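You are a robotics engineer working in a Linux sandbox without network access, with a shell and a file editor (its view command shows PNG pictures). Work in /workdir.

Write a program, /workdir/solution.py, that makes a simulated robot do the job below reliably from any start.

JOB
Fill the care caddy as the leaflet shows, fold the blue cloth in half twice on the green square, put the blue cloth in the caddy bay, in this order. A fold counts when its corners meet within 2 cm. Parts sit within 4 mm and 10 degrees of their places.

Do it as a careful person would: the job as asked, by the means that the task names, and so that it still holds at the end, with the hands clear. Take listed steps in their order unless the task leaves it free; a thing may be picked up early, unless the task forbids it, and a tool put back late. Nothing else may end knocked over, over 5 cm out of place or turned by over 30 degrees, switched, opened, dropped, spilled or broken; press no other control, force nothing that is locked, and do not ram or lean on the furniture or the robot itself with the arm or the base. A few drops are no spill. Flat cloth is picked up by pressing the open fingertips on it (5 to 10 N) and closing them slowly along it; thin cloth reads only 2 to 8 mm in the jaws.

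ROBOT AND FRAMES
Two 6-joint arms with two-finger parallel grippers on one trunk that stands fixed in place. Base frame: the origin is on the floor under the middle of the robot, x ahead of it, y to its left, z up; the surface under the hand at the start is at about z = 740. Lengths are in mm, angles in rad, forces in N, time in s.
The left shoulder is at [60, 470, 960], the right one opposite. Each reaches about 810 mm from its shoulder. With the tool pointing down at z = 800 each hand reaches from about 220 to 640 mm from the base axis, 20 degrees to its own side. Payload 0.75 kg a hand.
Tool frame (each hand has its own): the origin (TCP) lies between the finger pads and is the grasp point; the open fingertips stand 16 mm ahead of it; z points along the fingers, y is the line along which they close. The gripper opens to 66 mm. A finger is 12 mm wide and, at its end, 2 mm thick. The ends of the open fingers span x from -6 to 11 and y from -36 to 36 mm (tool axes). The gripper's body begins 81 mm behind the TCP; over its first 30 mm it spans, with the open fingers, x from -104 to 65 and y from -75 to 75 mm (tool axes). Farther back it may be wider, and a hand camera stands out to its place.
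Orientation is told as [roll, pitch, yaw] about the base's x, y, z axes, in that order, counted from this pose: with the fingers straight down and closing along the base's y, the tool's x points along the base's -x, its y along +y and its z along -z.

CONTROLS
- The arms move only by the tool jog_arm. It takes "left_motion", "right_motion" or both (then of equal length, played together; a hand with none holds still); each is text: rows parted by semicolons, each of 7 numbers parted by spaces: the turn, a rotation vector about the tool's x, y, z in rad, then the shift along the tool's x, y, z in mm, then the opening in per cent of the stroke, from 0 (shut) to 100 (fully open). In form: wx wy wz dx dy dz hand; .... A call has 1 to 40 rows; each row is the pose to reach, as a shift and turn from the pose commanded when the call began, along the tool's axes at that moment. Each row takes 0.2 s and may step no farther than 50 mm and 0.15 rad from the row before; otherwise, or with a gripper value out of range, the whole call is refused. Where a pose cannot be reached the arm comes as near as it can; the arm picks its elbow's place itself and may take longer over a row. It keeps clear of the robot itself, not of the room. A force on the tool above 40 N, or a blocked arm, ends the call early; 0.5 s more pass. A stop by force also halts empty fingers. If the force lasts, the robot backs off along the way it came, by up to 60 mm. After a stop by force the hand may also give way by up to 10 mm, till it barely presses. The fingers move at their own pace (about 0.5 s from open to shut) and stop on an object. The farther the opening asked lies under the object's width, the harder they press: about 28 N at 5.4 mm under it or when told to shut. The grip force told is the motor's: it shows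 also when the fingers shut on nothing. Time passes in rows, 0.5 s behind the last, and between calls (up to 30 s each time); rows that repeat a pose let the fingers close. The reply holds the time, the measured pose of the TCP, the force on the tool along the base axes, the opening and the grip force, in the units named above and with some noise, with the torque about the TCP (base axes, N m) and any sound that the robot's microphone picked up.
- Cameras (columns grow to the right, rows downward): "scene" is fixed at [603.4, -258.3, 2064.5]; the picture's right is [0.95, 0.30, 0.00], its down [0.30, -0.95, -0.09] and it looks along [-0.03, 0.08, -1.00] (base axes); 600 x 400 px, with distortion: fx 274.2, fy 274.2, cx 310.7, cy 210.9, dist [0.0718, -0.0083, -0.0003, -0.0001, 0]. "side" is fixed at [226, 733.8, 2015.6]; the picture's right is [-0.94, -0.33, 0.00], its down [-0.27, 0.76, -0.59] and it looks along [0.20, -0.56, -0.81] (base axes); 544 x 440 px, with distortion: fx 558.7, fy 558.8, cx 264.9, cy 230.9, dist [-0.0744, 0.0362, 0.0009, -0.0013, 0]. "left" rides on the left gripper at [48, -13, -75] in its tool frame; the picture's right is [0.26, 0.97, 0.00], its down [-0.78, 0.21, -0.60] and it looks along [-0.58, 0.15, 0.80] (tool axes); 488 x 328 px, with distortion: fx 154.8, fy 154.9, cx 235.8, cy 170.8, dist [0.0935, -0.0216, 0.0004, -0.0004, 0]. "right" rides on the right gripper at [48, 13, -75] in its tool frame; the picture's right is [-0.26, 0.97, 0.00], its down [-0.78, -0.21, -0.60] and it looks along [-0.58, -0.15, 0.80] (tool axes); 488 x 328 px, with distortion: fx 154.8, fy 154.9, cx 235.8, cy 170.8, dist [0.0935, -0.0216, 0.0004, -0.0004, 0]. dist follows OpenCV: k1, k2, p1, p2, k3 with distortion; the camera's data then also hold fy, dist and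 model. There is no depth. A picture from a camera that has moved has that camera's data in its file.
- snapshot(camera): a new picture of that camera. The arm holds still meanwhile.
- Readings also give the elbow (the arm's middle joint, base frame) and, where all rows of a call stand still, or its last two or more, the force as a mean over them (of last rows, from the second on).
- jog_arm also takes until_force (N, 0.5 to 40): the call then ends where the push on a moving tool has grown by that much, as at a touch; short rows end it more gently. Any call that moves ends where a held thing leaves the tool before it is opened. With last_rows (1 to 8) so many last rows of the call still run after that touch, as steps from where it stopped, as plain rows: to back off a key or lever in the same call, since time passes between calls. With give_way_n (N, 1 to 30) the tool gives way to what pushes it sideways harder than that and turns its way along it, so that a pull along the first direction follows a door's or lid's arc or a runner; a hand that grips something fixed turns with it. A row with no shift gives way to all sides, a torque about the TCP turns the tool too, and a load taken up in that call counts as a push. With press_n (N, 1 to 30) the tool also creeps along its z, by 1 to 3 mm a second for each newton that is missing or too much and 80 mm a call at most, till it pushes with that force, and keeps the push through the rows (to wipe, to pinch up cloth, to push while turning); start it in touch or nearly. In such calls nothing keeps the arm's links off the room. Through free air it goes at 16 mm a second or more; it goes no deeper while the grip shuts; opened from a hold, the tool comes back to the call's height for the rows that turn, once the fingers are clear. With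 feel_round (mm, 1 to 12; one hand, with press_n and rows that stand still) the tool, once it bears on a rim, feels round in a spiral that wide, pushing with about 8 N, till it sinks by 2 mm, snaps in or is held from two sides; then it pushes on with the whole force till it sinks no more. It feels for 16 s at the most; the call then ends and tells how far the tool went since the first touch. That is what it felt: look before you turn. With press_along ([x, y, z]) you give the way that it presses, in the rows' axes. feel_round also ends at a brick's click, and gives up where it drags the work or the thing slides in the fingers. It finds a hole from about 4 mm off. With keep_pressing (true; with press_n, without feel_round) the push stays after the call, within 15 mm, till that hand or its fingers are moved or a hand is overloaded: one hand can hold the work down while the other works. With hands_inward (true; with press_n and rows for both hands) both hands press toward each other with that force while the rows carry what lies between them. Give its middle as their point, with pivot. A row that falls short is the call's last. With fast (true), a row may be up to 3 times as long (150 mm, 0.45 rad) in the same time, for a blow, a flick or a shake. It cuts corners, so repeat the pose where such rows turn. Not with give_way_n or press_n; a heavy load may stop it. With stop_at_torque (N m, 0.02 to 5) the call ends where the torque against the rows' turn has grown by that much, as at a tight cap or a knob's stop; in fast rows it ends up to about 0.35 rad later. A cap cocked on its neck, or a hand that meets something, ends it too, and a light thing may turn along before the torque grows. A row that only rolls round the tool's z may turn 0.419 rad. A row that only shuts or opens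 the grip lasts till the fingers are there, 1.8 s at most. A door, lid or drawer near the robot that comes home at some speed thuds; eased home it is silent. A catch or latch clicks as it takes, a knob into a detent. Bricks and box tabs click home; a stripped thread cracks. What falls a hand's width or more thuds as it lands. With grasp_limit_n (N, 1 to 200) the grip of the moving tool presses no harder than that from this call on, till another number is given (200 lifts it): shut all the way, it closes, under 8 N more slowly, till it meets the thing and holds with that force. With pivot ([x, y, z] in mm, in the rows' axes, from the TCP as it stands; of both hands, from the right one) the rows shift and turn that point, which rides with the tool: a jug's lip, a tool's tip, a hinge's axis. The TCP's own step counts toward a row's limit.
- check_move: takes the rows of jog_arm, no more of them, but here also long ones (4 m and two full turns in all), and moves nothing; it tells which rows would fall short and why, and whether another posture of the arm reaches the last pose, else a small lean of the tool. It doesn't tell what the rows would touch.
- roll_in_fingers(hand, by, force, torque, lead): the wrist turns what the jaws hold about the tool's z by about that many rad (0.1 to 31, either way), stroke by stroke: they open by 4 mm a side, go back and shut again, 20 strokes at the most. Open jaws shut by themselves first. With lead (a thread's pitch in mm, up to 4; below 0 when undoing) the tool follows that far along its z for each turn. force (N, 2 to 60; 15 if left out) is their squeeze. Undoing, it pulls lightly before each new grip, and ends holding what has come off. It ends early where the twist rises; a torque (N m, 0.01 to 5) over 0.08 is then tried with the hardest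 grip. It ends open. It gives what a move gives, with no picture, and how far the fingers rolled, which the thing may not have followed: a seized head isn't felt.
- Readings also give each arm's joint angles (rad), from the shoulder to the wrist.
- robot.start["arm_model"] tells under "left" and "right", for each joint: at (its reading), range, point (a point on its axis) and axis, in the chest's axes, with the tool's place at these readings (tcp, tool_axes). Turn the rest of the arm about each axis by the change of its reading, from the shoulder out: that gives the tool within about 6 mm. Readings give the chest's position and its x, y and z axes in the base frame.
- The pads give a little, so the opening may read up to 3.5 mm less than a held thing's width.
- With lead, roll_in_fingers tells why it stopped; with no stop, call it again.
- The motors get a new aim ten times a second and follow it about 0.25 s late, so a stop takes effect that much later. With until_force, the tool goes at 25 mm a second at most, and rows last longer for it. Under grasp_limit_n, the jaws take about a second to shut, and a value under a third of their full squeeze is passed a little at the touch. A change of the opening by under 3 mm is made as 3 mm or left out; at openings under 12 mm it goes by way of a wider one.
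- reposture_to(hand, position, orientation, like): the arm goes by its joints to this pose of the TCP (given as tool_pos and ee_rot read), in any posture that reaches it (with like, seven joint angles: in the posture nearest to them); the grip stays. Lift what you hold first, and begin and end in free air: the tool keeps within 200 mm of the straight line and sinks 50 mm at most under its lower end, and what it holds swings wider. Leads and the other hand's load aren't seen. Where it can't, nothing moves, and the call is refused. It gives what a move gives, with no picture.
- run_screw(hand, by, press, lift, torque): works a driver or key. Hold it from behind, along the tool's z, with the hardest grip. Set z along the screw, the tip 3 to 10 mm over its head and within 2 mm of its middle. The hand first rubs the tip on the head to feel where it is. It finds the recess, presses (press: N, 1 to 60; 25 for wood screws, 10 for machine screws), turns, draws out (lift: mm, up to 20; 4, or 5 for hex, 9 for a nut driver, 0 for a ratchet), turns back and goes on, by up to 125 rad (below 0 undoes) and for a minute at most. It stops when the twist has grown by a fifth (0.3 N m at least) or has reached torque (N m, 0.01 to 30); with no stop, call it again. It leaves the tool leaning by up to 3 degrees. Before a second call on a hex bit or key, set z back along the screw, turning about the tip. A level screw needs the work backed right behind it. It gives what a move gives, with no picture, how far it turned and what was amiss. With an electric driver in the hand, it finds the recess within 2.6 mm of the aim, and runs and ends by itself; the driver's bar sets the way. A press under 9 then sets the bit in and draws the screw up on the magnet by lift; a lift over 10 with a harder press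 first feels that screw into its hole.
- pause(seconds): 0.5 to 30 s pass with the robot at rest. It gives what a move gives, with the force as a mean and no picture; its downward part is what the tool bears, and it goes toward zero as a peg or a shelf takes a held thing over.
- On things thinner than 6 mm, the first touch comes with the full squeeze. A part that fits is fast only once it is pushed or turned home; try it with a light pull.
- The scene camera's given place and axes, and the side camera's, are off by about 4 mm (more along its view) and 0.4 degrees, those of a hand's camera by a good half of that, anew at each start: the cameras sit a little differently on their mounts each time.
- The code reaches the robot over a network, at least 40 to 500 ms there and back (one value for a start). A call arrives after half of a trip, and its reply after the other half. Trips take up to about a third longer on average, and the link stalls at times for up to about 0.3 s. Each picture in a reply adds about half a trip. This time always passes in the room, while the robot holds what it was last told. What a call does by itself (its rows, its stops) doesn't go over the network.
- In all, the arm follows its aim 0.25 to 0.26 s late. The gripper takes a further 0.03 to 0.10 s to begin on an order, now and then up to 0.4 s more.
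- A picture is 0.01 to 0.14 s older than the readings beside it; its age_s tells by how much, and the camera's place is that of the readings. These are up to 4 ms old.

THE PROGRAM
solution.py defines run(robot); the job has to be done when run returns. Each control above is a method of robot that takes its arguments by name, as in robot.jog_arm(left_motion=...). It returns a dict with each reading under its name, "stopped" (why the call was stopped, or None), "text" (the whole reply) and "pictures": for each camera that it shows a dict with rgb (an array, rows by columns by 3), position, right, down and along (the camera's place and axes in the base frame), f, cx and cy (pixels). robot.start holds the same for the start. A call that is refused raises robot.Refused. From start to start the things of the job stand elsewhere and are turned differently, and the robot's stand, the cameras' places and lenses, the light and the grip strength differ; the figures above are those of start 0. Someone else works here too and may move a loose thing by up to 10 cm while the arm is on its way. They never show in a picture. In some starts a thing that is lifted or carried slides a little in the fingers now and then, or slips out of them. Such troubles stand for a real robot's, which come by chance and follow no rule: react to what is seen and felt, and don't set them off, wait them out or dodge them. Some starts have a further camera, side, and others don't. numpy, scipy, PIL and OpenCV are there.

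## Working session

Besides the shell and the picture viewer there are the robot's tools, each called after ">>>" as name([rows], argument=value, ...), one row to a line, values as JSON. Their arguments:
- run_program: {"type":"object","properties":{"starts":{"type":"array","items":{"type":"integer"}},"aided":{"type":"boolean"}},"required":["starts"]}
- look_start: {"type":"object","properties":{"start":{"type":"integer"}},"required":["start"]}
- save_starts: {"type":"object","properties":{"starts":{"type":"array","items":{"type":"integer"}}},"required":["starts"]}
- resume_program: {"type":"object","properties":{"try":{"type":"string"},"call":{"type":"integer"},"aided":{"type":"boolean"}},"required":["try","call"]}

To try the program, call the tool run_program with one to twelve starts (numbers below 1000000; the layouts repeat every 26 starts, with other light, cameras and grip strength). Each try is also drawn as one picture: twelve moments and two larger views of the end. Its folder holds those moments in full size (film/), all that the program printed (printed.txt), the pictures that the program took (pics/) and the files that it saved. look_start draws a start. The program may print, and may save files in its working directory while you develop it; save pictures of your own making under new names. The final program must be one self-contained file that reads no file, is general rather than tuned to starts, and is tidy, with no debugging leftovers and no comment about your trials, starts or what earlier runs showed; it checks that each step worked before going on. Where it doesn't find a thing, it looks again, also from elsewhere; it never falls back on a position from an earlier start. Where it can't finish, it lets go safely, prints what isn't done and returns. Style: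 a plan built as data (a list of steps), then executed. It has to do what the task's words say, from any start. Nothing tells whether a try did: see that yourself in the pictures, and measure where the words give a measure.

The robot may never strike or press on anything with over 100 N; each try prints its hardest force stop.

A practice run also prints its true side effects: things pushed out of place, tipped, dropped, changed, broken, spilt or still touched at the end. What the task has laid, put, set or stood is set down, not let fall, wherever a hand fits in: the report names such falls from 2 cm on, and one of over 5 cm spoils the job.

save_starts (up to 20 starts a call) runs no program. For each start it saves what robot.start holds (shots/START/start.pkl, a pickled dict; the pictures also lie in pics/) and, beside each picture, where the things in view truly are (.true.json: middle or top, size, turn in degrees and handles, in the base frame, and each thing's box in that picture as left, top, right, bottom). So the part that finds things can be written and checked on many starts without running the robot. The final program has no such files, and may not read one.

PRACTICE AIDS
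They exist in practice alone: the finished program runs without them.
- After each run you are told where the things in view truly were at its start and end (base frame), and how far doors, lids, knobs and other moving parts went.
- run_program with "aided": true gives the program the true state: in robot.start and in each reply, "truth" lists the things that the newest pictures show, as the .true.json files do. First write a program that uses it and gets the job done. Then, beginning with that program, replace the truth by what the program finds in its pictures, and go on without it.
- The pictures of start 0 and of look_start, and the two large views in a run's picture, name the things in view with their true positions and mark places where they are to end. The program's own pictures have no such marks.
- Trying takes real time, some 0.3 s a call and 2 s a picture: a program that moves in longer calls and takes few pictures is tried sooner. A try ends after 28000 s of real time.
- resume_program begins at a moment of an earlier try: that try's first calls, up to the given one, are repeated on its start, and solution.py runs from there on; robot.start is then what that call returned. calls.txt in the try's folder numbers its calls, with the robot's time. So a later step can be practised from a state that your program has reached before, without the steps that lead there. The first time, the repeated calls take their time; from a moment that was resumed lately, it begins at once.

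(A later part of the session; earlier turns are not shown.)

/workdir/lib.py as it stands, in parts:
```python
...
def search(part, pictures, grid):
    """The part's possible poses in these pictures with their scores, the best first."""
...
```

```bash
cd /workdir && cat src/50_parts.py src/55_bench.py
```

```text
# ---------------------------------------------------------------- the parts and how they are found

HUES = {"red": (2, 12), "orange": (34, 8), "yellow": (46, 7), "green": (143, 18), "purple": (266, 18),
        "blue": (213, 16)}        # middle and spread, in degrees


def likeness(rgb, colour):
    """How surely each pixel has this colour, from 0 to 1."""
    hue, saturation, value = np.moveaxis(cv2.cvtColor(np.float32(rgb), cv2.COLOR_RGB2HSV), -1, 0)
    if colour == "dark":
        return np.clip((0.6 - value) * 5, 0, 1) * np.clip((0.45 - saturation) * 5, 0, 1)
    middle, spread = HUES[colour]
    return np.exp(-0.5 * (((hue - middle + 180) % 360 - 180) / spread) ** 2) * np.clip((saturation - 0.2) * 5, 0, 1)


@dataclass(eq=False)
class Part:
    """A round thing; its frame has its origin in its foot and z along its axis."""
    name: str
    profile: list                 # from the foot's middle on: radius, height, colour of the face up to there
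    marks: list                   # heights on the axis with the colour that shows there
    bodies: list                  # the cylinders that enclose it: radius, height
    grip: float                   # the height at which it is held
    pose: np.ndarray = None
    home: bool = False
    mishaps: list = field(default_factory=list)      # the arms and tilts with which a move of it went wrong

    @property
    def radius(self):
        return self.bodies[0][0]

    @property
    def height(self):
        return self.bodies[-1][1]

    @property
    def upright(self):
        return self.pose[2, 2] > 0.8

    def middle(self, frame=None):
        return apply(self.pose if frame is None else frame, UP * self.grip)

    def blocks(self, frame=None):
        frame = self.pose if frame is None else frame
        return [Block(frame @ pose(UP * height / 2), (radius, height / 2), round=True) for radius, height in self.bodies]

    def edges(self, eye):
        """The outlines of its coloured faces as seen from this point of its frame."""
        corners = np.array([(0, 0)] + [step[:2] for step in self.profile], float)
        colours = [step[2] for step in self.profile]
        slopes = unit(np.diff(corners, axis=0))
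        around, found = circle(28), []

        def at(direction, section):
            return section[0] * direction + section[1] * UP

        def facing(k):
            return np.sum(unit(eye - at(around, corners[k])) * at(around, (slopes[k, 1], -slopes[k, 0])), 1)

        for k, colour in enumerate(colours):
            if colour is None:
                continue
            for other, corner, sign in ((k - 1, k, -1), (k + 1, k + 1, 1)):
                if 0 <= other < len(colours):
                    rim_points = Edges.of(at(around, corners[corner]), np.cross(UP, around), sign * at(around, slopes[k]), colour)
                    found.append(rim_points.only((facing(k) > 0) & (facing(other) <= 0) if colours[other] == colour else
                                                 facing(k) > 0.2))
            (radius, height), (outward, upward) = corners[k], slopes[k]
            across = upward * np.hypot(*eye[:2])
            towards = radius * upward + (eye[2] - height) * outward
            if abs(towards) < 0.9 * abs(across):
                for side in (-1, 1):
                    direction = level(bearing(eye) + side * np.degrees(np.arccos(towards / across)))
                    count = int(norm(corners[k + 1] - corners[k]) / 2.5)
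                    points = np.linspace(at(direction, corners[k]), at(direction, corners[k + 1]), count + 2)[1:-1]
                    found.append(Edges.of(points, at(direction, slopes[k]), at(direction, (upward, -outward)), colour))
        return Edges.join(found)


def make_parts():
    parts = [
        Part("tub", [(22.2, 0, None), (22.2, 17, None), (22.2, 36, "green"), (22.2, 46.4, None), (17.9, 46.4, None),
                     (0, 46.4, "orange")], [(25, "green"), (46, "orange")], [(22, 48)], 38),
        Part("lid", [(23.9, 0.5, "green"), (23.9, 13, "green"), (0, 13, "green")], [(7, "green")], [(24, 13)], 6.5),
        Part("bottle", [(15.9, 0, "orange"), (15.9, 19.7, "orange"), (15.9, 47, None), (15.9, 54.3, "orange"),
                        (5.8, 69.2, "orange"), (0, 69.2, None)], [(8, "orange"), (58, "orange")], [(16, 66), (7, 90)], 45),
        Part("cap", [(9, 0, "dark"), (9, 21, "dark"), (6.5, 25, "dark"), (0, 25, "dark")],
             [(6, "dark"), (19, "dark")], [(9, 25)], 13)]
    parts += [Part(colour, [(9.8, 0, colour), (9.8, 49.4, colour), (4.6, 54.3, colour), (0, 54.3, colour)],
                   [(10, colour), (27, colour), (44, colour)], [(10, 54), (bristles, 107)], 45)
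              for colour, bristles in zip(RING_COLOURS, (8.5, 6.5, 4.5))]
    return {part.name: part for part in parts}


def lying_pose(part, heading):
    return pose(UP * part.radius, turn([0, 0, np.radians(heading)]) @ turn([0, np.pi / 2, 0]))


def resting_spread(frame, across=8.0):
    """How far a thing that stands or lies on something may be off a guess."""
    return (across, across, 1.5, 0.7, 0.7, 0.0) if frame[2, 2] > 0.8 else (across, across, 1.5, 1.5, 1.5, 15.0)


def candidates(part, pictures, grid, count=5):
    """The poses on the grid at which the part's colours show on its axis and not beside it."""
    step, slices = grid[1, 0, 0] - grid[0, 0, 0], {}

    def seen(colour, point):
        height = round(point[2])
        if (colour, height) not in slices:
            total, views = 0, 0
            for picture in pictures:
                pixels = picture.pixels(grid + UP * height)
                weight = picture.shows(pixels) / np.sum((grid - picture.eye) ** 2, -1) * 300 ** 2
                total, views = total + weight * picture.sample(likeness(picture.rgb, colour), pixels), views + weight
            slices[colour, height] = ndimage.gaussian_filter(total / (views + 0.2), part.radius / 3 / step)
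        return np.roll(slices[colour, height], -np.round(point[:2] / step).astype(int), (0, 1))

    found = []
    for frames in ([np.eye(4)], [lying_pose(part, heading) for heading in range(0, 360, 20)]):
        frames = [shifted(frame, -part.middle(frame) * [1, 1, 0]) for frame in frames]
        scores = []
        for frame in frames:
            beside = [way for way in circle(8) @ frame[:3, :3].T if abs(way[2]) < 0.1]
            scores.append(np.mean([seen(colour, mark) - np.mean([seen(colour, mark + (part.radius + 8) * way) for way in beside], 0)
                                   for height, colour in part.marks for mark in [apply(frame, UP * height)]], 0))
        best, which = np.max(scores, 0), np.argmax(scores, 0)
        peaks = np.argwhere((best == ndimage.maximum_filter(best, int(25 / step))) & (best > max(0.06, 0.3 * best.max())))
        for i, j in sorted(peaks, key=lambda peak: -best[tuple(peak)])[:count]:
            found.append(shifted(frames[which[i, j]], grid[i, j]))
    return found


def agreement(part, frame, pictures):
    """The share of the part's outline that shows as an edge with its colour just inside and another just outside."""
    fitting = visible = 0
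    for picture in pictures:
        edges = part.edges(apply(inverse(frame), picture.eye)).moved(frame)
        if not len(edges.points):
            continue
        hits, at = picture.find_edges(edges, 1.5), picture.pixels(edges.points)
        sides = picture.sample(picture.rgb, np.array([at - 1.5 * hits.across, at + 2.5 * hits.across]))
        inside, outside = sum(likeness(sides, colour) * np.all(edges.colours == SIGNALS[colour], 1)
                              for colour in {step[2] for step in part.profile if step[2]})
        close = np.abs(np.sum((at - hits.pixels) * hits.across, 1)) < 1.0
        weight = (200 / max(norm(picture.eye - frame[:3, 3]), 200)) ** 2
        fitting += weight * np.sum(hits.found * close * np.clip(2 * (inside - outside), 0, 1))
        visible += weight * hits.visible.sum()
    return fitting / max(visible, 12)


def end_for_end(part, frame):
    """A lying part's pose with its coloured length turned round."""
    middle = np.mean([height for height, _ in part.marks])
    return frame @ pose(2 * middle * UP, np.diag([1.0, -1.0, -1.0]))


def right_way_round(part, frame, pictures):
    """From -1 to 1, how surely a lying cap's black mouth or a brush's bristles are at the end where the pose has them."""
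    votes = 0.0
    for picture, (sign, way) in itertools.product(pictures, ((1, frame), (-1, end_for_end(part, frame)))):
        if part.name == "cap":
            facing = unit(way[:3, 3] - picture.eye) @ way[:3, 2]
            patches = picture.pixels(apply(way, np.vstack([2 * circle(8), 4.5 * circle(8)])[:, None] + 1.5 * circle(4)))
            body = picture.pixels(apply(way, 4 * circle(4)[:, None] + np.arange(8, 21, 2)[:, None] * UP))
            if facing > 0.35 and picture.shows(patches).all() and picture.shows(body).all():
                darkest = picture.sample(picture.rgb, patches).mean((1, 2)).min() / np.median(picture.sample(picture.rgb, body))
                votes += sign * 3 * (facing - 0.25) * np.clip((0.45 - darkest) * 6, -0.7, 1)
        elif part.name in RING_COLOURS:
            axis = apply(way, np.arange(76, 102, 3)[:, None] * UP)
            aside = 13 * unit(np.cross(axis - picture.eye, way[:3, 2]))
            pixels = picture.pixels(np.array([axis, axis + aside, axis - aside]))
            if picture.shows(pixels).all():
                on, *beside = picture.sample(picture.rgb, pixels)
                votes += sign * 2 * np.median(np.min(np.linalg.norm(beside - on, axis=-1), 0))
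    return float(np.clip(votes, -1, 1))


def search(part, pictures, grid):
    """The part's possible poses in these pictures with their scores, the best first."""
    results = []
    for guess in candidates(part, pictures, grid):
        pair = []
        for frame in [guess] if guess[2, 2] > 0.5 else [guess, end_for_end(part, guess)]:
            frame, _ = fit(part.edges, frame, pictures, resting_spread(frame), (5, 4, 3, 2, 1.5))
            score = agreement(part, frame, pictures)
            pair.append((score + 0.3 * (frame[2, 2] < 0.5) * right_way_round(part, frame, pictures), score, frame))
        results.append(max(pair, key=lambda option: option[0])[1:])
    return sorted(results, key=lambda result: -result[0] - 0.1 * (result[1][2, 2] > 0.5 and part.name != "cap"))


# ---------------------------------------------------------------- what is known about the bench

SEATS = {"lid": ("tub", 40.0), "cap": ("bottle", 70.0)}      # what they go on, and the height of their foot on it
LEAST_SCORE = {"cap": 0.68, "tub": 0.33, "bottle": 0.36}     # the agreement from which a part counts as found
# The caddy's floor, deck and walls as middle and half size; the first two leave room for fingertips to come down on them.
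HOLLOW_CADDY = [((0, 0, -26), (95, 150, 5)), ((0, 92.5, -15), (95, 57.5, 10)), ((0, -147.5, -10), (95, 2.5, 10)),
                ((-92.5, -55, -10), (2.5, 95, 10)), ((92.5, -55, -10), (2.5, 95, 10))]


class Bench:
    """The arms and the things on the table, as last seen."""

    def __init__(self, robot):
        self.robot = robot
        self.left, self.right = self.arms = Arm(robot, "left"), Arm(robot, "right")
        self.parts = make_parts()
        self.caddy = self.square = self.leaflet = self.cloth = self.stack = self.busy = None

    def calibrate(self):
        calibration = calibrate(self.robot, self.left, self.right)
        self.caddy, self.square = calibration.caddy, calibration.square
        self.leaflet = leaflet_block(self.caddy)

    def use(self, arm):
        """Give the table to this arm."""
        if self.busy not in (None, arm):
            park(self.busy)
        self.busy = arm

    def goal(self, part):
        """The pose in which the leaflet shows the part."""
        if part.name in SEATS:
            seat, height = SEATS[part.name]
            return pose(apply(self.parts[seat].pose, height * UP))
        return self.caddy @ pose([*HOLES[part.name][:2], FLOOR - DECK])

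    def sight_caddy(self, picture):
        """The caddy's pose as this picture shows it; what is in the caddy is kept in step with it."""
        seen, share = fit(caddy_edges, self.caddy, [picture], (3, 3, 2, 0.3, 0.3, 0.7), (5, 3.5, 2.5, 1.5))
        print("   caddy %.2f" % share, (seen - self.caddy)[:3, 3], np.degrees(turn_vector(seen @ inverse(self.caddy))))
        if share < 0.25:
            return self.caddy
        change = flat_pose(*seen[:2, 3], np.radians(bearing(seen[:3, 0])), DECK) @ inverse(self.caddy)
        self.caddy = change @ self.caddy
        for part in self.parts.values():
            part.pose = change @ part.pose if part.home else part.pose
        return seen

    def loose(self):
        return [part for part in self.parts.values() if not part.home]

    def fixtures(self, hollow=False):
        boxes = HOLLOW_CADDY if hollow else [((0, 0, -10), (*CADDY_HALF, 10))]
        return ROBOT_BLOCKS + [self.leaflet] + [Block(self.caddy @ pose(middle), half) for middle, half in boxes]

    def on_caddy(self, points):
        return np.all(np.abs(apply(inverse(self.caddy), points)[..., :2]) < CADDY_HALF, -1)

    def blocks(self, *without, hollow=False):
        """All that is to be kept off while these parts are handled."""
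        return (self.fixtures(hollow or any(self.on_caddy(part.middle()) for part in without)) +
                [block for part in self.parts.values() if part.pose is not None and part not in without for block in part.blocks()])

    def grid(self, part):
        """Where a loose part is looked for: on the table and, if it may have been dropped, on the caddy too."""
        x, y = self.caddy[:2, 3]
        grid = table_grid((x - 252, x + 130), (y - 640, y + 190), 3, TABLE)
        if part.mishaps:
            grid[self.on_caddy(grid), 2] = DECK
            grid[np.all(np.abs(apply(inverse(self.caddy), grid) - BAY_CENTRE)[..., :2] < BAY_HALF, -1), 2] = FLOOR
        return grid

    def view(self, arm, target, opening=STROKE, **options):
        """A picture of the target, if this arm can get one."""
        tool = best_view(arm, target, self.fixtures(), **options)
        if tool is None:
            return []
        self.use(arm)
        rise(arm)
        arm.opening = opening
        arm.swing(tool)
        return [arm.look()]

    def find(self, part, pictures):
        """The part's pose, if these pictures show it where nothing else is."""
        taken = self.fixtures(bool(part.mishaps)) + [block for other in self.parts.values() if other.home for block in other.blocks()]
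        for score, frame in search(part, pictures, self.grid(part)):
            if score > LEAST_SCORE.get(part.name, 0.5) and clearance(part.middle(frame), taken) > 0:
                return frame
        return None

    def survey(self, wanted):
        """Find the loose parts anew; look on from elsewhere while the wanted one does not show."""
        rounds = ([(-150, -340), (-150, -220), (-150, -100), (-150, 10), (-150, 110)] + [(-20, 60), (-20, -60)] * bool(wanted.mishaps),
                  [(-110, -540), (-60, -430), (-70, -280), (-80, -140), (-190, -40), (-190, 70)])
        pictures = []
        for part in self.loose():
            part.pose = None
        for spots, height, lean in zip(rounds, (TRAVEL + 85, TRAVEL + 20), (0.3, 0.1)):
            for x, y in spots:
                spot = apply(self.caddy, [x, y, TABLE - DECK])
                pictures += self.view(self.right if spot[1] < -30 else self.left, spot,
                                      height=height, sight=(lean, 0, -1), gazes=(8,))
            for part in self.loose():
                part.pose = self.find(part, pictures)
            if wanted.pose is not None:
                break
        for part in self.loose():
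            if part.pose is not None and not part.upright:
                self.orient(part, pictures)

    def orient(self, part, pictures):
        """Make sure which end of a lying part is which, from views along its axis if need be."""
        for arm, end in itertools.product(sorted(self.arms, key=lambda arm: arm.sign * part.pose[1, 3]), (-1, 1)):
            if abs(right_way_round(part, part.pose, pictures)) > 0.6:
                break
            sight = end * part.pose[:3, 2] * (1.1 if part.name == "cap" else 0.3) - UP
            pictures = pictures + self.view(arm, part.middle(), height=TRAVEL - 20, sight=sight, gazes=(5, 20, 35))
            part.pose, _ = fit(part.edges, part.pose, pictures[-1:], resting_spread(part.pose, 3), (4, 2.5, 1.5))
        if right_way_round(part, part.pose, pictures) < 0:
            part.pose = end_for_end(part, part.pose)
```

```bash
cd /workdir && cat src/60_handling.py src/65_filling.py
```

```text
# ---------------------------------------------------------------- choosing how to hold a part

TILTS = [sign * tilt for tilt in (0, 10, 20, 30, 40, 50, 57, 65, 75, 90, 105, 120) for sign in (1, -1)][1:]
PICK_GAPS, RELEASE_GAP = (6.5, 14.0), 4.5         # between each opened finger and a part
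EASY = 75.0                       # the cost up to which no better way is looked for


def hand_points(opening):
    return np.vstack([HAND_POINTS, finger_points(opening)])


def held_at(part, frame):
    """The point of the tool that goes on the part's axis: near the fingertips for what is low."""
    return np.array([2.5, 0, 12.0 if (part.grip if frame[2, 2] > 0.8 else part.radius) < 21 else 0.0])


def holds(arm, part, frame, point, blocks, tilts=TILTS, gaps=(RELEASE_GAP,)):
    """For each tilt against its axis, the best way to hold the part at this pose: cost, tool pose and opening."""
    best, hands = {}, {opening: hand_points(opening) for opening in np.minimum(2 * (part.radius + np.array(gaps)), STROKE)}
    blocks = [block for block in blocks if block.distance(frame[:3, 3]) < 300]
    down = bearing(frame[:3, :3].T @ -UP)
    for tilt in tilts:
        for heading in range(0, 360, 12) if frame[2, 2] > 0.8 else [down + 180 * (tilt < 0)]:
            tool = frame @ tool_pose(UP * part.grip, heading, tilt) @ pose(-point)
            if tool[2, 2] > -0.2 or arm.slack(tool) < 0 or arm.slack(shifted(tool, 90 * UP)) < -6:
                continue
            body = apply(tool, HAND_POINTS)
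            if body[:, 2].min() < TABLE + 10 or clearance(body, part.blocks(frame)) < 3:
                continue
            joints = np.abs(arm.joints_for(tool))
            strain = np.degrees(np.arccos(min(-tool[2, 2], 1))) / 3 + 100 / (arm.slack(tool) + 8) + 3 * joints[3] + 2 * joints[5]
            strain += 8 * part.mishaps.count((arm, tilt))
            if part.name in RING_COLOURS:        # seen from nearly along its axis, a brush's bristles hide its handle
                eye = apply(inverse(frame) @ tool, arm.mount[:3, 3]) - UP * part.grip
                strain += 2 * max(24 - np.degrees(np.arccos(unit(eye)[2])), 0)
            for opening, points in hands.items():
                points = apply(tool, points)
                room = clearance(points, blocks)
                if room > 4 and points[:, 2].min() > TABLE - 1:
                    way = strain + 100 / room + 60 / (opening - 2 * part.radius + 3), tool, opening
                    best[tilt] = min(best.get(tilt, way), way, key=lambda option: option[0])
    return best


@dataclass
class Move:
    """A way for one arm to take a part to a pose."""
    cost: float
    arm: Arm
    part: Part
    goal: np.ndarray
    pick: np.ndarray
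    place: np.ndarray
    opening: float
    tilt: float


def cheapest(moves):
    return min(filter(None, moves), key=lambda move: move.cost, default=None)


def joined(arm, part, goal, picks, places):
    return cheapest(Move(cost + places[tilt][0], arm, part, goal, pick, places[tilt][1], opening, tilt)
                    for tilt, (cost, pick, opening) in picks.items() if tilt in places)


def moves_to(arms, part, goals, blocks):
    """The best move of the part to each of these poses that one of the arms can take it to."""
    point = held_at(part, part.pose)
    picks = {arm: holds(arm, part, part.pose, point, blocks, gaps=PICK_GAPS) for arm in arms}
    for goal in goals if any(picks.values()) else ():
        move = cheapest(joined(arm, part, goal, picks[arm], holds(arm, part, goal, point, blocks, list(picks[arm])))
                        for arm in arms if picks[arm])
        if move:
            yield move


def resting_poses(bench, part, blocks, near_y):
    """Poses of the part on the free table before the caddy, those with most room and near that y first."""
    spots = apply(bench.caddy, table_grid((-210, -134), (-420, 141), 15, TABLE - DECK).reshape(-1, 3))
    room = np.min([block.distance(spots + 30 * UP) for block in blocks], 0)
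    chosen = []
    for k in np.argsort(0.3 * np.abs(spots[:, 1] - near_y) + 0.1 * spots[:, 0] - np.minimum(room, 90)):
        if room[k] > part.radius + 18 and len(chosen) < 8 and all(norm(spots[k] - spot) > 40 for spot in chosen):
            chosen.append(spots[k])
            lying = [] if part.upright else [lying_pose(part, heading) for heading in range(0, 360, 45)]
            for frame in [np.eye(4)] + lying:
                frame = shifted(frame, spots[k] - apply(frame, UP * part.height / 2) * [1, 1, 0])
                if clearance(apply(frame, np.linspace(0, part.height, 6)[:, None] * UP), blocks) > part.radius + 10:
                    yield frame


def way_home(bench, part, blocks):
    """The move that takes the part home, or to where the left arm can take it home from."""
    left, goal, places = bench.left, bench.goal(part), {}
    best = next(moves_to([left], part, [goal], blocks), None)
    if best and best.cost < EASY:
        return best
    for count, move in enumerate(moves_to(bench.arms, part, resting_poses(bench, part, blocks, 10), blocks)):
        point = held_at(part, move.goal)
        if point[2] not in places:
            places[point[2]] = holds(left, part, goal, point, blocks)
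        picks = holds(left, part, move.goal, point, blocks, list(places[point[2]]), gaps=PICK_GAPS)
        onward = joined(left, part, goal, picks, places[point[2]])
        if onward:
            move.cost = 25 + (move.cost + onward.cost) / 2
            best = cheapest([best, move])
        if best and best.cost < EASY + count / 2:
            break
    return best


def move_aside(bench, part, keep_off):
    """A move of the part to a free place outside these blocks."""
    blocks = bench.blocks(part)
    for near_y in (bench.caddy[1, 3] + 90, part.pose[1, 3]):
        move = next(moves_to(bench.arms, part, resting_poses(bench, part, blocks + keep_off, near_y), blocks), None)
        if move:
            return move
    return None


def next_move(bench, part):
    """The next move on the part's way home; that may be to set aside a part that is in the hand's way."""
    others = sorted((other for other in bench.loose() if other is not part and other.pose is not None),
                    key=lambda other: norm(other.middle() - part.middle()))
    for count in range(min(len(others), 3) + 1):
        for hindrances in itertools.combinations(others, count):
            move = way_home(bench, part, bench.blocks(part, *hindrances))
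            if move and not hindrances:
                return move
            for other in hindrances if move else ():
                aside = move_aside(bench, other, [Block(pose(part.middle(frame)), (85, 200), round=True)
                                                  for frame in (part.pose, move.goal)])
                if aside:
                    return aside
    raise Trouble(f"there is no way to take hold of the {part.name}")


# ---------------------------------------------------------------- moving parts

CARRY_SPEED = 110


def travel(arm, tool, blocks, load=np.zeros((0, 3)), speed=200):
    """Go to a pose: straight up, across at the least height that is clear of the blocks, and straight down."""
    points, start = np.vstack([hand_points(max(arm.opening, arm.width)), load]), arm.tool
    for height in np.arange(max(min(start[2, 3], TRAVEL), tool[2, 3]), TRAVEL + 160, 12):
        way = arm.arc(at_height(start, max(height, start[2, 3])), at_height(tool, height))
        swept = np.array([apply(arm.true_pose(way(s)), points) for s in np.linspace(0, 1, 25)])
        if swept[..., 2].min() > TABLE + 25 and clearance(swept, blocks) > 24:
            break
    else:
        height = max(start[2, 3], tool[2, 3], TRAVEL + 40)
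    arrived = height < start[2, 3] + 2 or arm.lift(height, 0.6 * speed)
    arrived = arrived and arm.swing(at_height(tool, height), speed)
    if not (arrived and (height < tool[2, 3] + 2 or arm.lift(tool[2, 3], 0.6 * speed))):
        raise Trouble(f"the {arm.name} arm was stopped: {arm.reply['stopped'] or 'out of reach'}")


def refit(part, frame, picture, spread, axes=np.eye(3)):
    """The part's pose near this one in a close picture, and how well the picture agrees with it."""
    best, best_score = frame, 0.0
    for reaches in ((8, 5, 3, 2, 1.5), (22, 15, 10, 7, 5, 3, 2, 1.5)):
        seen, _ = fit(part.edges, frame, [picture], spread, reaches, axes)
        score = agreement(part, seen, [picture])
        if best_score < 0.4 and score > best_score + 0.1:
            best, best_score = seen, score
    print("   refit %s %.2f" % (part.name, best_score))
    return best, best_score


def pick(bench, move):
    """Take the part as planned, after a look from above and one between the fingers.

    Returns its pose in the tool, or None if it turns out to lie the other way round.
    """
    arm, part, tool = move.arm, move.part, move.pick
    bench.use(arm)
    top = part.pose[2, 3] + (part.height if part.upright else part.radius)
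    rise_by = max(top + 30 - apply(tool, FINGERTIP * UP)[2], 60)
    eye = (apply(tool, arm.mount[:3, 3]) - part.middle()) * [1, 1, 0]
    back = unit(eye) * max(-0.5 * rise_by * unit(eye) @ tool[:3, 2], 55 - norm(eye), 0) * (top > TABLE + 60)
    arm.opening = move.opening
    travel(arm, shifted(tool, rise_by * UP + back), bench.blocks())
    for spread in (7.0, 2.5):
        picture = arm.look()
        seen, score = refit(part, part.pose, picture, resting_spread(part.pose, spread))
        if score < 0.4 or norm(part.middle(seen) - part.middle()) > 2 * spread:
            raise Trouble(f"the {part.name} is not where it was")
        if not part.upright:
            turned, turned_score = refit(part, end_for_end(part, seen), picture, resting_spread(seen, 3))
            if right_way_round(part, seen, [picture]) + 4 * (score - turned_score) < -0.4:
                part.pose = turned
                return None
        tool, part.pose = carried(tool, part.pose, seen, part.grip * UP), seen
        if spread > 5:
            if norm(back) > 8:
                arm.swing(shifted(tool, rise_by * UP), 100)
            arm.line(shifted(tool, 10 * UP), 80)
    arm.settle(tool, FINGERTIP * UP, (2.0, 2.0), tries=3)
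    arm.lower(shifted(tool, UP), FINGERTIP * UP, (1.0, 2.0), step=5)
    held = inverse(arm.tool) @ part.pose
    print("   before closing", (arm.tool - tool)[:3, 3])
    arm.set_opening(0)
    print("   width", arm.width)
    if not holding(arm, part):
        arm.set_opening(move.opening)
        raise Trouble(f"the fingers did not close on the {part.name}")
    axis = held[:3, 2] * [1, 0, 1]
    return carried(held, held, pose(part.middle(held) * [1, 0, 1] - part.grip * unit(axis),
                                    np.c_[np.zeros((3, 2)), unit(axis)]))


def holding(arm, part):
    return arm.opening == 0 and 2 * part.radius - 6 < arm.width < 2 * part.radius + 3


def in_hand(part, held, picture):
    """The held part's pose in the tool as the picture shows it, even if it has slid or turned between the fingers."""
    axes, expected = picture.tool[:3, :3], picture.tool @ held
    seen, score = refit(part, expected, picture, (1.5, 0.3, 0.7, 0.5, 3, 0.5), axes)
    for slide in (0, 5, 10) if score < 0.55 else ():
        other, better = refit(part, shifted(expected, -slide * UP), picture, (4, 0.3, 5, 0.5, 12, 0.5), axes)
        if better > score + 0.12:
            seen, score = other, better - 0.11
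    print("   in hand", (inverse(picture.tool) @ seen - held)[:3, 3], np.degrees(turn_vector(inverse(picture.tool) @ seen @ inverse(held))))
    return inverse(picture.tool) @ seen if score > 0.3 else held


def load_points(part, held):
    return apply(held, np.vstack([part.radius * circle(8) + height * UP for height in np.linspace(0, part.height, 5)]))


def carry(bench, arm, part, held, tool):
    """Take the held part through the air to this pose of the tool."""
    travel(arm, tool, bench.blocks(part), load_points(part, held), CARRY_SPEED)
    arm.settle(tool, held[:3, 3], (2.5, 2.0), tries=2)
    if not holding(arm, part):
        raise Trouble(f"the {part.name} slipped out of the fingers")


def let_go(arm, part):
    arm.snapped = False
    arm.line(arm.tool, 50)
    arm.set_opening(2 * (part.radius + RELEASE_GAP), 2)
    arm.lift(arm.tool[2, 3] + 35, 70)


def set_down(bench, arm, part, held, tool, goal):
    """Set the held part down on the table, holding it much as at that pose of the tool."""
    carry(bench, arm, part, held, shifted(carried(tool, tool @ held, goal), 16 * UP))
    held = in_hand(part, held, arm.look())
    arm.lower(shifted(carried(tool, tool @ held, goal), -12 * UP), held[:3, 3], (3.0, 2.0))
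    if (arm.tool @ held - goal)[2, 3] > 15:
        raise Trouble(f"the {part.name} does not come down on the table")
    let_go(arm, part)
    part.pose, score = refit(part, goal, arm.look(), resting_spread(goal, 5))
    DEBUG(bench, arm, part, None, goal)
    if score < 0.4:
        raise Trouble(f"the {part.name} is not where it was set down")


def insert(bench, move, held):
    """Lower the held part into its pocket, or press it on until it snaps; try anew where it meets the rim."""
    arm, part, pushed = move.arm, move.part, move.part.name in SEATS
    depth = bench.parts[SEATS[part.name][0]].height - SEATS[part.name][1] if pushed else DECK - FLOOR
    carry(bench, arm, part, held, shifted(carried(move.place, move.place @ held, move.goal), (depth + 14) * UP))
    for attempt in range(7):
        picture = arm.look()
        held = in_hand(part, held, picture)
        goal = bench.sight_caddy(picture) @ inverse(bench.caddy) @ bench.goal(part)
        tool, foot, allowed = carried(move.place, move.place @ held, goal), held[:3, 3], (0.6, 2.0)

        def short():
            return (arm.tool @ held - goal)[2, 3]

        arm.lower(shifted(tool, (depth + 5) * UP), foot, allowed)
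        print("   settled", arm.settle(tool, foot, allowed, tries=4), (arm.tool @ held - goal)[:3, 3])
        arm.lower(shifted(tool, -12 * UP), foot, allowed)
        print("   lowered", (arm.tool @ held - goal)[:3, 3], arm.force)
        if attempt >= 4 and short() > 0.65 * depth:
            arm.set_opening(0, 2, press_n=5, feel_round=4, press_along=list(-arm.tool[2, :3].round(4)))
            print("FELT", (arm.tool @ held - goal)[:3, 3], arm.force)
        if pushed and (short() < 0.65 * depth or attempt >= 2):
            arm.lower(shifted(tool, -12 * UP), foot, allowed, push=17 + 2 * attempt)
            print("   pushed", (arm.tool @ held - goal)[:3, 3], arm.force)
        if not holding(arm, part):
            raise Trouble(f"the {part.name} slipped out of the fingers")
        if arm.snapped or (short() < depth / 2 and (not pushed or attempt >= 3)):
            break
        print("RETRY", part.name, (arm.tool @ held - goal)[:3, 3])
        DEBUG(bench, arm, part, held, goal)
        arm.lift(tool[2, 3] + depth + 16, 60)
    else:
        raise Trouble(f"the {part.name} does not go into its place")
    let_go(arm, part)
    part.pose, part.home = bench.goal(part), True
    seen, score = refit(part, part.pose, arm.look(), (2, 2, 2, 2, 2, 0))
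    print("   seen", (seen - goal)[:3, 3], np.degrees(np.arccos(min(seen[2, 2], 1))))
    DEBUG(bench, arm, part, None, goal)


def put_back(bench, arm, part, held, tool):
    """Lower a part that is still in hand onto the spot where it was picked up; it may hang lower than it did."""
    slid = 0 if holding(arm, part) else part.height - part.grip
    with contextlib.suppress(Trouble):
        if norm((arm.tool - tool)[:2, 3]) > 10:
            load = load_points(part, inverse(tool) @ shifted(tool @ held, -slid * UP))
            travel(arm, shifted(tool, (slid + 16) * UP), bench.blocks(part), load, CARRY_SPEED)
        arm.snapped = False
        arm.lower(shifted(tool, -5 * UP), held[:3, 3], (3.0, 2.0))
    let_go(arm, part)


def make_move(bench, move):
    """Carry out a move; if it fails with the part still in hand, put that back where it was."""
    arm, part = move.arm, move.part
    part.mishaps.append((arm, move.tilt))
    held = pick(bench, move)
    tool = arm.tool
    try:
        if held is None:
            print(f"the {part.name} lies the other way round")
        elif norm(move.goal - bench.goal(part)) < 1:
            insert(bench, move, held)
        else:
            set_down(bench, arm, part, held, move.place, move.goal)
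    except Trouble:
        if arm.opening == 0 and arm.width > 2:
            put_back(bench, arm, part, held, tool)
        raise
    part.mishaps.pop()


def DEBUG(*args):
    pass


def REPORT(*args):
    pass
```

```bash
cd /workdir && cat src/70_cloth_sight.py; grep -n "print\|DEBUG\|NOTE\|REPORT" src/30_picture.py src/40_calibration.py
```

```text
# ---------------------------------------------------------------- the cloth and how it is seen

CLOTH = 281.0                     # the side of the open cloth
LEFT, RIGHT = 0, 1
ACROSS, INWARD = np.arange(-56, 57, 2.0), np.arange(-60, 110, 1.0)     # the map of a corner: its rows and columns
EDGE_STEPS = np.arange(-2, 9)     # by how many columns an edge may go inward from one row to the next


@dataclass
class Cloth:
    """Its near corners, which stay below, and its far ones, which are folded onto them; the left one comes first."""
    lower: np.ndarray
    upper: np.ndarray
    skew: float = -5.0            # by how much the crease's middle lies to the left of the lower corners' middle
    doubts: tuple = (3.0, 3.0)    # by how much the lower corners may be off
    tip: np.ndarray = None        # the outermost point at the two right corners
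    notch: np.ndarray = None      # the innermost point of what stands on its far edge

    @property
    def middle(self):
        return on_table(np.mean([self.lower, self.upper], (0, 1)))

    def frame(self, side):
        """The frame of a lower corner: x runs towards the crease, y towards the other side."""
        leftward = flat(self.lower[LEFT] - self.lower[RIGHT])
        return pose(on_table(self.lower[side]), np.c_[np.cross(leftward, UP), leftward * (1 if side == RIGHT else -1), UP])

    def gap(self, side):
        return apply(inverse(self.frame(side)), self.upper[side])[:2]


def blueness(rgb):
    """About 0.11 for the cloth and not over 0 for the rest, in light and in shade."""
    red, green, blue = np.moveaxis(rgb, -1, 0)
    return np.minimum(blue - green, 2 * (green - red)) / (red + green + blue + 0.02)


def cloth_evidence(pictures, grid):
    """For each point, 1 where the cloth shows, -1 where something else does and 0 where it is out of sight."""
    votes = 0
    for picture in pictures:
        pixels = picture.pixels(grid)
        votes += np.where(blueness(picture.sample(picture.rgb, pixels)) > 0.045, 1, -1) * picture.shows(pixels)
    return np.sign(votes)


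def largest_patch(mask):
    patches, _ = ndimage.label(ndimage.binary_opening(mask))
    return patches == 1 + np.argmax(np.bincount(patches.ravel(), minlength=2)[1:])


def cloth_points(pictures, around, reach, height):
    """The points of the largest patch of cloth near a place, taken to lie at this height over the table."""
    grid = table_grid(around[0] + reach * np.array([-1, 1]), around[1] + reach * np.array([-1, 1]), 2.0, TABLE + height)
    return grid[largest_patch(cloth_evidence(pictures, grid) > 0)]


def fit_corner(frame, pictures, length, doubt):
    """The frame of a corner near this one, with the cloth towards x and y, and the share of its edges that show there."""
    places = np.arange(6, length, 4.0)[:, None]
    edges = Edges.join([Edges.of(places * along, along, -inward, "blue") for along, inward in (np.eye(3)[:2], np.eye(3)[1::-1])])
    return fit(lambda eye: edges, frame, pictures, (doubt, doubt, 0, 0, 0, 4), (10, 6, 4, 2.5, 1.5))


def outermost(picture, frame):
    """The point of the cloth that juts out farthest near a corner's frame; None if that is hidden."""
    inward = unit(frame[:3, 0] + frame[:3, 1])
    along, across = np.mgrid[-38:39, -52:53]
    grid = on_table(frame[:3, 3], 1.5) + along[..., None] * inward + across[..., None] * np.cross(UP, inward)
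    seen = cloth_evidence([picture], grid)
    cloth = largest_patch(seen > 0)
    if cloth.sum() < 60:
        return None
    first = along[cloth].min()
    tip = cloth & (along < first + 5)
    if first < -34 or np.abs(across[tip]).max() > 50 or np.mean(seen[ndimage.binary_dilation(tip, iterations=3)] == 0) > 0.1:
        return None
    return grid[tip].mean(0) - inward * (along[tip].mean() - first + 2.5)


def notch_in(pictures, left, right):
    """The innermost point of something that covers the cloth's far edge, if there is any."""
    along = flat(left - right)
    depths, places = np.meshgrid(np.arange(60.0), np.arange(15, CLOTH - 15))
    grid = on_table(right, 1) + depths[..., None] * np.cross(UP, along) + places[..., None] * along
    seen, rows = cloth_evidence(pictures, grid), np.arange(len(grid))
    first = np.argmax(seen > 0, 1)
    covered = ndimage.median_filter(first * (seen[rows, first - 1] < 0), 7)
    row = covered.argmax()
    return grid[row, covered[row]] if covered[row] > 11 else None


def open_cloth(pictures, grid):
    """The cloth that lies open in these pictures, if they show it."""
    square, score = best_square(cloth_evidence(pictures, grid), grid, CLOTH / 2)
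    if score < 0.45:
        return None
    corners = []
    for x, y in ((-1, 1), (-1, -1), (1, 1), (1, -1)):
        guess = square @ pose([x * CLOTH / 2, y * CLOTH / 2, 1], np.diag([-x, -y, 1.0]))
        seen, share = fit_corner(guess, pictures, 110, 6)
        corners.append((seen if share > 0.4 else guess)[:3, 3])
    return Cloth(*np.reshape(corners, (2, 2, 3)), notch=notch_in(pictures, *corners[2:]))


def corner_map(picture, corner, inward):
    """In each row of a corner's map, where the cloth begins; and for each cell, how plainly an edge shows on the cloth."""
    across = np.arange(ACROSS[0], ACROSS[-1] + 1)[:, None, None] * np.cross(UP, inward)
    pixels = picture.pixels(corner + across + INWARD[:, None] * inward)
    rgb = picture.sample(picture.rgb, pixels)
    cloth = ndimage.binary_opening((blueness(ndimage.gaussian_filter(rgb, (0.7, 0.7, 0))) > 0.04) & picture.shows(pixels))
    inner = ndimage.binary_erosion(cloth, iterations=2, border_value=1)
    if inner.sum() < 500:
        raise Trouble("the cloth's corner is not where it was")
    nearest = ndimage.distance_transform_edt(~inner, return_distances=False, return_indices=True)
    shade = np.log(rgb.sum(-1) + 0.05)[tuple(nearest)]
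    a, b, aa, ab, bb = (ndimage.gaussian_filter(shade, 1.1, order) for order in ((1, 0), (0, 1), (2, 0), (1, 1), (0, 2)))
    line = (aa + bb) / 2 + np.hypot((aa - bb) / 2, ab) + 0.2 * np.hypot(a, b)
    line = np.where(inner, np.clip(line / (np.median(line[inner]) + 0.004) - 1.6, -1, 1.5), -0.3)
    outline = np.where(cloth.any(1), INWARD[cloth.argmax(1)] - 2, INWARD[-1])
    return outline[::2], ndimage.maximum_filter1d(line, 2, 0)[::2]


def cheapest_edges(cost):
    """For each cell, the cost of the best edge from there to the first row, and a function that gives its columns."""
    total, steps = cost.copy(), np.zeros(cost.shape, int)
    reached = np.clip(np.arange(len(INWARD)) + EDGE_STEPS[:, None], 0, len(INWARD) - 1)
    for row in range(1, len(cost)):
        options = total[row - 1][reached] + (0.07 * np.abs(EDGE_STEPS - 2) ** 1.5 + 0.6 * (EDGE_STEPS < 0))[:, None]
        total[row] += options.min(0)
        steps[row] = np.take_along_axis(reached, options.argmin(0)[None], 0)[0]

    def columns(row, column):
        return columns(row - 1, steps[row, column]) + [column] if row else [column]
    return total, columns


def unlikely(misses):
    """The cost of misses, told in their usual size; now and then one is much greater."""
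    return 2.5 * np.log1p(np.square(misses) / 4)


def corner_choices(picture, frame, doubt):
    """Places for the lower of two corners near a frame, a few for the upper one, and the cost of each pair.

    The upper layer's edges follow the outline or a dark line; the lower layer has to account for the rest of the outline.
    """
    corner, inward = frame[:3, 3] + 2 * UP, unit(frame[:3, 0] + frame[:3, 1])
    axes = np.array([np.cross(UP, inward), inward])
    outline, line = corner_map(picture, corner, inward)
    depth = INWARD - outline[:, None]
    cost = np.where(depth < -1, 3.0, np.where(depth < 2.7, -0.25, -line)) * np.exp(-0.5 * (ACROSS / 45) ** 2)[:, None]
    (first, first_columns), (last, last_columns) = cheapest_edges(cost), cheapest_edges(cost[::-1])
    tips = first + last[::-1] - cost + 0.5 * (ACROSS[:, None] ** 2 + INWARD ** 2) / doubt ** 2

    places = np.reshape(np.meshgrid(*[np.arange(-24, 25, 1.5)] * 2), (2, -1)).T
    slants, run = np.arange(-15, 16, 3.0), ACROSS - places[:, 0, None, None]
    miss = (places[:, 1, None, None] + np.abs(run) * np.tan(np.radians(45 + slants))[:, None] - outline) / (1.2 + 0.036 * np.abs(run))
    misfit = np.array([run < 0, run >= 0]) * miss ** 2 / (1 + miss ** 2) * np.exp(-0.5 * (ACROSS / 21) ** 2)
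    protrusion, shortfall = 2.25 * np.sum(misfit * (miss < 0), -1) + 0.5 * (slants / 7) ** 2, 0.5 * misfit * (miss > 0)

    uppers, costs = [], []
    for row, column in sorted(np.argwhere(tips == ndimage.minimum_filter(tips, (7, 13))), key=lambda cell: tips[tuple(cell)])[:6]:
        edge = INWARD[first_columns(row, column) + last_columns(len(ACROSS) - 1 - row, column)[-2::-1]]
        uppers.append((ACROSS[row], INWARD[column] - 1.5))
        costs.append(tips[row, column] + np.min(protrusion + shortfall @ np.clip((edge - outline - 2) / 2, 0, 1), -1).sum(0))
    return corner + (places + (0, 1)) @ axes, corner + np.array(uppers) @ axes, np.array(costs)


def crease_of(points, frame):
    """How far the strip reaches along its right corner's x at seven places from left to right, and the y of its middle there."""
    local = apply(inverse(frame), points)
    places = np.linspace(CLOTH - 25, 25, 7)
    depths = np.array([local[np.abs(local[:, 1] - place) < 3, 0].max(initial=0) for place in places])
    band = local[np.abs(local[:, 0] - np.interp(-local[:, 1], -places, depths) + 20) < 6, 1]
    return depths, (band.min() + band.max()) / 2 if len(band) else CLOTH / 2


def crease_depth(picture, frame):
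    """How far from the near edge the middle of the crease lies, seen past the lifted flap; frame is the left near corner's."""
    depths, places = np.meshgrid(np.arange(110.0, 175), (160, 180, 200))
    seen = cloth_evidence([picture], apply(frame, np.stack([depths, places, np.full(depths.shape, 8)], -1)))
    edges = depths[:, :-1][(seen[:, :-1] > 0) & (seen[:, 1:] < 0)]
    return np.median(edges) if len(edges) else CLOTH / 2


def folded_strip(cloth, choices, depths, middle):
    """The cloth, folded once, that best agrees with the choices for its corners, with its crease and with what was expected."""
    back, sides = inverse(cloth.frame(RIGHT)), []
    for expected, doubt, (lowers, uppers, costs), depth in zip(apply(back, cloth.lower), cloth.doubts, choices, depths[[0, -1]]):
        x, y = (apply(back, lowers) - expected)[:, :2].T
        costs = costs + unlikely((2 * depth - x - expected[0] - apply(back, uppers)[:, :1] - 272) / 7)
        sides.append((x, y, costs.min(0) + 1.5 * unlikely(np.hypot(x, y) / doubt), costs.argmin(0)))
    (left_x, left_y, left_cost), (right_x, right_y, right_cost) = np.array(sides[LEFT][:3])[..., None], sides[RIGHT][:3]
    skew = middle - (norm(cloth.lower[LEFT] - cloth.lower[RIGHT]) + left_y + right_y) / 2 + 0.4 * (left_x - right_x)
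    total = left_cost + right_cost + unlikely((skew - cloth.skew) / 4) + unlikely((left_y - right_y) / 4)
    best = np.unravel_index(total.argmin(), total.shape)
    return Cloth(np.array([choices[side][0][best[side]] for side in (LEFT, RIGHT)]),
                 np.array([choices[side][1][sides[side][3][best[side]]] for side in (LEFT, RIGHT)]), (skew[best] + cloth.skew) / 2)


@dataclass
class Stack:
    """The cloth folded twice, by its outline: x of its frame runs from the loose corners to the folded one."""
    frame: np.ndarray
    sides: np.ndarray
    fullness: float
    folded_corner: np.ndarray

    @staticmethod
    def of(points, diagonal):
        """The stack that these points show, its diagonal having about that bearing."""
        if len(points) < 1000:
            raise Trouble("the folded cloth is not where it was")
        middle, sides, angle = cv2.minAreaRect(np.float32(points[:, :2]))
        frame = flat_pose(*middle, np.radians(wound_near(angle + 45, diagonal, 90)))
        along = apply(inverse(frame), points)[:, 0]
        tip = points[along > along.max() - 10].mean(0)
        tip += frame[:3, 0] * (along.max() - apply(inverse(frame), tip)[0])
        return Stack(frame, np.array(sides), 4 * len(points) / np.prod(sides), on_table(tip))

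    @property
    def tidy(self):
        return self.sides.max() < 180 and self.sides.min() > 110 and self.fullness > 0.75


src/40_calibration.py:257:    print(f" calibrated on {len(calibration.pictures)} pictures;",
```

```bash
cd /workdir && sed -n 235,262p src/40_calibration.py; for n in tub lid bottle cap red yellow purple; do echo -n "$n: "; cat runs/1[0-2]*/full.txt | grep -B1 -E "^   seen" | grep "refit $n" | awk '{print $3}' | sort -n | awk '{a[NR]=$1} END{print NR, a[1],a[2],a[3],a[4],a[5],a[int(NR/2)]}'; done; cat runs/1[0-2]*/full.txt | grep -B1 -E "^   seen" | grep -v "^--" | paste - - | python3 -c "
import sys,re,numpy as np
R={}
for l in sys.stdin:
    m=re.search(r'refit (\w+) ([\d.]+).*\[(.*)\] ([\d.]+)',l)
    if m: R.setdefault(m[1],[]).append([float(m[2]),*map(float,m[3].split()),float(m[4])])
for k,v in R.items():
    v=np.array(v); print(k,len(v),'xy max',np.sort(np.hypot(v[:,1],v[:,2]))[-3:].round(1),'z',np.sort(v[:,3])[[0,1,-2,-1]],'tilt',np.sort(v[:,4])[-3:].round(1))
"
```

```text
        if y is None or (caddy is not None and square is not None):
            break
        left.swing(tool_pose([380, y, TRAVEL + 70], -20))
        pictures += [left.look(), right.look(), Picture(robot.snapshot(camera="scene")["pictures"]["scene"])]
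    if caddy is None or square is None:
        raise Trouble("the caddy or the green square is not to be seen")
    calibration = Calibration((left, right), caddy, square)
    holes = apply(caddy, [0, 80, 0])
    corners = sorted(apply(square, [(x, y, 0) for x in (-260, 260) for y in (-260, 260)]),
                     key=lambda corner: corner[0])[:2]
    for arm, targets in ((left, [(holes, 7)]), (right, [(apply(caddy, [0, 20, 0]), 4)] + [(corner, 3) for corner in corners])):
        pictures = []
        for target, count in targets:
            for tool in unlike_views(arm, target, count, ROBOT_BLOCKS + [leaflet_block(caddy)]):
                arm.swing(tool)
                pictures.append(arm.look())
        park(arm)
        find_mount(arm, pictures)
        for picture in pictures:
            calibration.add(picture)
    calibration.balance()
    shares = calibration.refine()
    print(f" calibrated on {len(calibration.pictures)} pictures;",
          ", ".join(f"{share:.0%} of the {arm.name} camera's edges fit" for arm, share in shares.items()))
    calibration.rings = []
    return calibration


tub: 35 0.67 0.67 0.67 0.67 0.67 0.70
lid: 35 0.75 0.76 0.78 0.79 0.80 0.89
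bottle: 34 0.57 0.57 0.60 0.61 0.63 0.67
cap: 33 0.36 0.38 0.40 0.40 0.42 0.65
red: 33 0.18 0.30 0.39 0.41 0.41 0.48
yellow: 32 0.17 0.18 0.19 0.21 0.23 0.47
purple: 32 0.18 0.21 0.22 0.22 0.23 0.40
tub 35 xy max [1.9 2.1 2.2] z [0.3 0.3 2.9 3. ] tilt [0.9 1.  1.4]
lid 35 xy max [2.1 2.2 2.2] z [-1.8 -1.   0.9  0.9] tilt [0.9 1.1 1.2]
bottle 34 xy max [2.7 3.1 4.3] z [0.3 0.8 3.1 3.2] tilt [1.2 1.4 1.5]
cap 33 xy max [2.4 2.4 2.6] z [-0.4 -0.3  2.4  2.6] tilt [1.6 1.7 1.9]
red 33 xy max [4.  4.8 5.8] z [-1.  -0.8  2.3  4. ] tilt [10.  10.1 10.7]
yellow 32 xy max [4.5 5.7 6. ] z [-0.2 -0.1  4.5  5. ] tilt [3.5 4.5 4.6]
purple 32 xy max [3.7 3.8 4.1] z [-1.7  0.3  2.4  2.5] tilt [4.1 4.4 4.5]
```

```bash
cd /workdir && grep -n "^def \|^class \|^[A-Z_, ]* = " src/30_picture.py src/40_calibration.py; sed -n '/^def best_view/,/^def calibrate/p' src/40_calibration.py; cat dev/sub.py; python -m pyflakes lib.py 2>&1 | head
```

```text
src/30_picture.py:3:def camera_pose(data):
src/30_picture.py:8:def white_of(rgb):
src/30_picture.py:19:class Picture:
src/30_picture.py:97:class Edges:
src/30_picture.py:123:class EdgeHits:
src/30_picture.py:133:SIGNALS = {                       # weights of red, green, blue and one that make a colour stand out from the table
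src/30_picture.py:140:def signal_of(rgb, colour):
src/30_picture.py:144:def rim(centre, radius, colour, count=24):
src/30_picture.py:149:def rectangle(half_x, half_y, colour, spacing):
src/30_picture.py:159:def descend(misses, values, tolerance, rounds=2):
src/30_picture.py:172:def fit(edges_of, guess, pictures, spread, reaches, axes=np.eye(3)):
src/40_calibration.py:3:CADDY_HALF = (95.0, 150.0)        # in the caddy's frame the bay lies towards -y, the pockets towards +y
src/40_calibration.py:4:HOLES = {"tub": (45.0, 117.8, 23.5), "bottle": (-45.0, 117.8, 17.25),           # x, y, radius
src/40_calibration.py:6:RING_COLOURS = ("red", "yellow", "purple")
src/40_calibration.py:7:RING_RADIUS = 16.0
src/40_calibration.py:8:BAY_CENTRE, BAY_HALF = np.array([0.0, -55.0, 0.0]), 90.0
src/40_calibration.py:9:SQUARE_HALF = 300.0
src/40_calibration.py:10:SQUARE_EDGES = rectangle(SQUARE_HALF, SQUARE_HALF, "green", 15)
src/40_calibration.py:13:def caddy_edges(eye, holes=HOLES):
src/40_calibration.py:28:def leaflet_block(caddy):
src/40_calibration.py:34:def table_grid(x_range, y_range, step, z):
src/40_calibration.py:39:def find_caddy(picture):
src/40_calibration.py:67:def best_square(evidence, grid, half):
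src/40_calibration.py:81:def find_square(pictures):
src/40_calibration.py:93:def find_mount(arm, pictures):
src/40_calibration.py:107:ERROR_SCALE = np.r_[np.radians([2, 1, 1, 5, 3, 3]), 5, 5, 1.0, 0.5, 0.5, 0.5, np.radians([0.25] * 3)]
src/40_calibration.py:110:class Calibration:
src/40_calibration.py:180:TRAVEL = TABLE + 170              # at this height of the tool everything on the table is passed over
src/40_calibration.py:183:def views(arm, target, blocks, spins, gazes, heights):
src/40_calibration.py:196:def unlike_views(arm, target, count, blocks):
src/40_calibration.py:206:def best_view(arm, target, blocks, height=TRAVEL + 30, sight=(0.2, 0, -1), gazes=(15,)):
src/40_calibration.py:213:def park(arm):
src/40_calibration.py:220:def rise(arm, height=TRAVEL):
src/40_calibration.py:225:def calibrate(robot, left, right):
def best_view(arm, target, blocks, height=TRAVEL + 30, sight=(0.2, 0, -1), gazes=(15,)):
    """The view of the target that comes nearest to the wanted line of sight, if there is any."""
    options = [(np.degrees(np.arccos(min(has @ unit(sight), 1))) + 8 * abs(joints[3]) + 5 * abs(joints[5]), tool)
               for tool, joints, has in views(arm, target, blocks, range(-90, 91, 30), gazes, (height,))]
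    return min(options, key=lambda option: option[0])[1] if options else None


def park(arm):
    """Lift the hand and take it aside, out of the other's way."""
    rise(arm)
    heading = 0 if arm.name == "left" else -25
    arm.swing(tool_pose(arm.shoulder + 290 * level(heading) + [0, 0, 40], heading))


def rise(arm, height=TRAVEL):
    if arm.tool[2, 3] < height - 15:
        arm.lift(height)


def calibrate(robot, left, right):
def sub(path,old,new):
    s=open(path).read(); assert s.count(old)==1,(path,old,s.count(old)); open(path,'w').write(s.replace(old,new))
def between(path,a,b,new):
    s=open(path).read(); i=s.index(a); j=s.index(b,i+1) if b else len(s); open(path,'w').write(s[:i]+new+s[j:])
python3.13: No module named pyflakes
```

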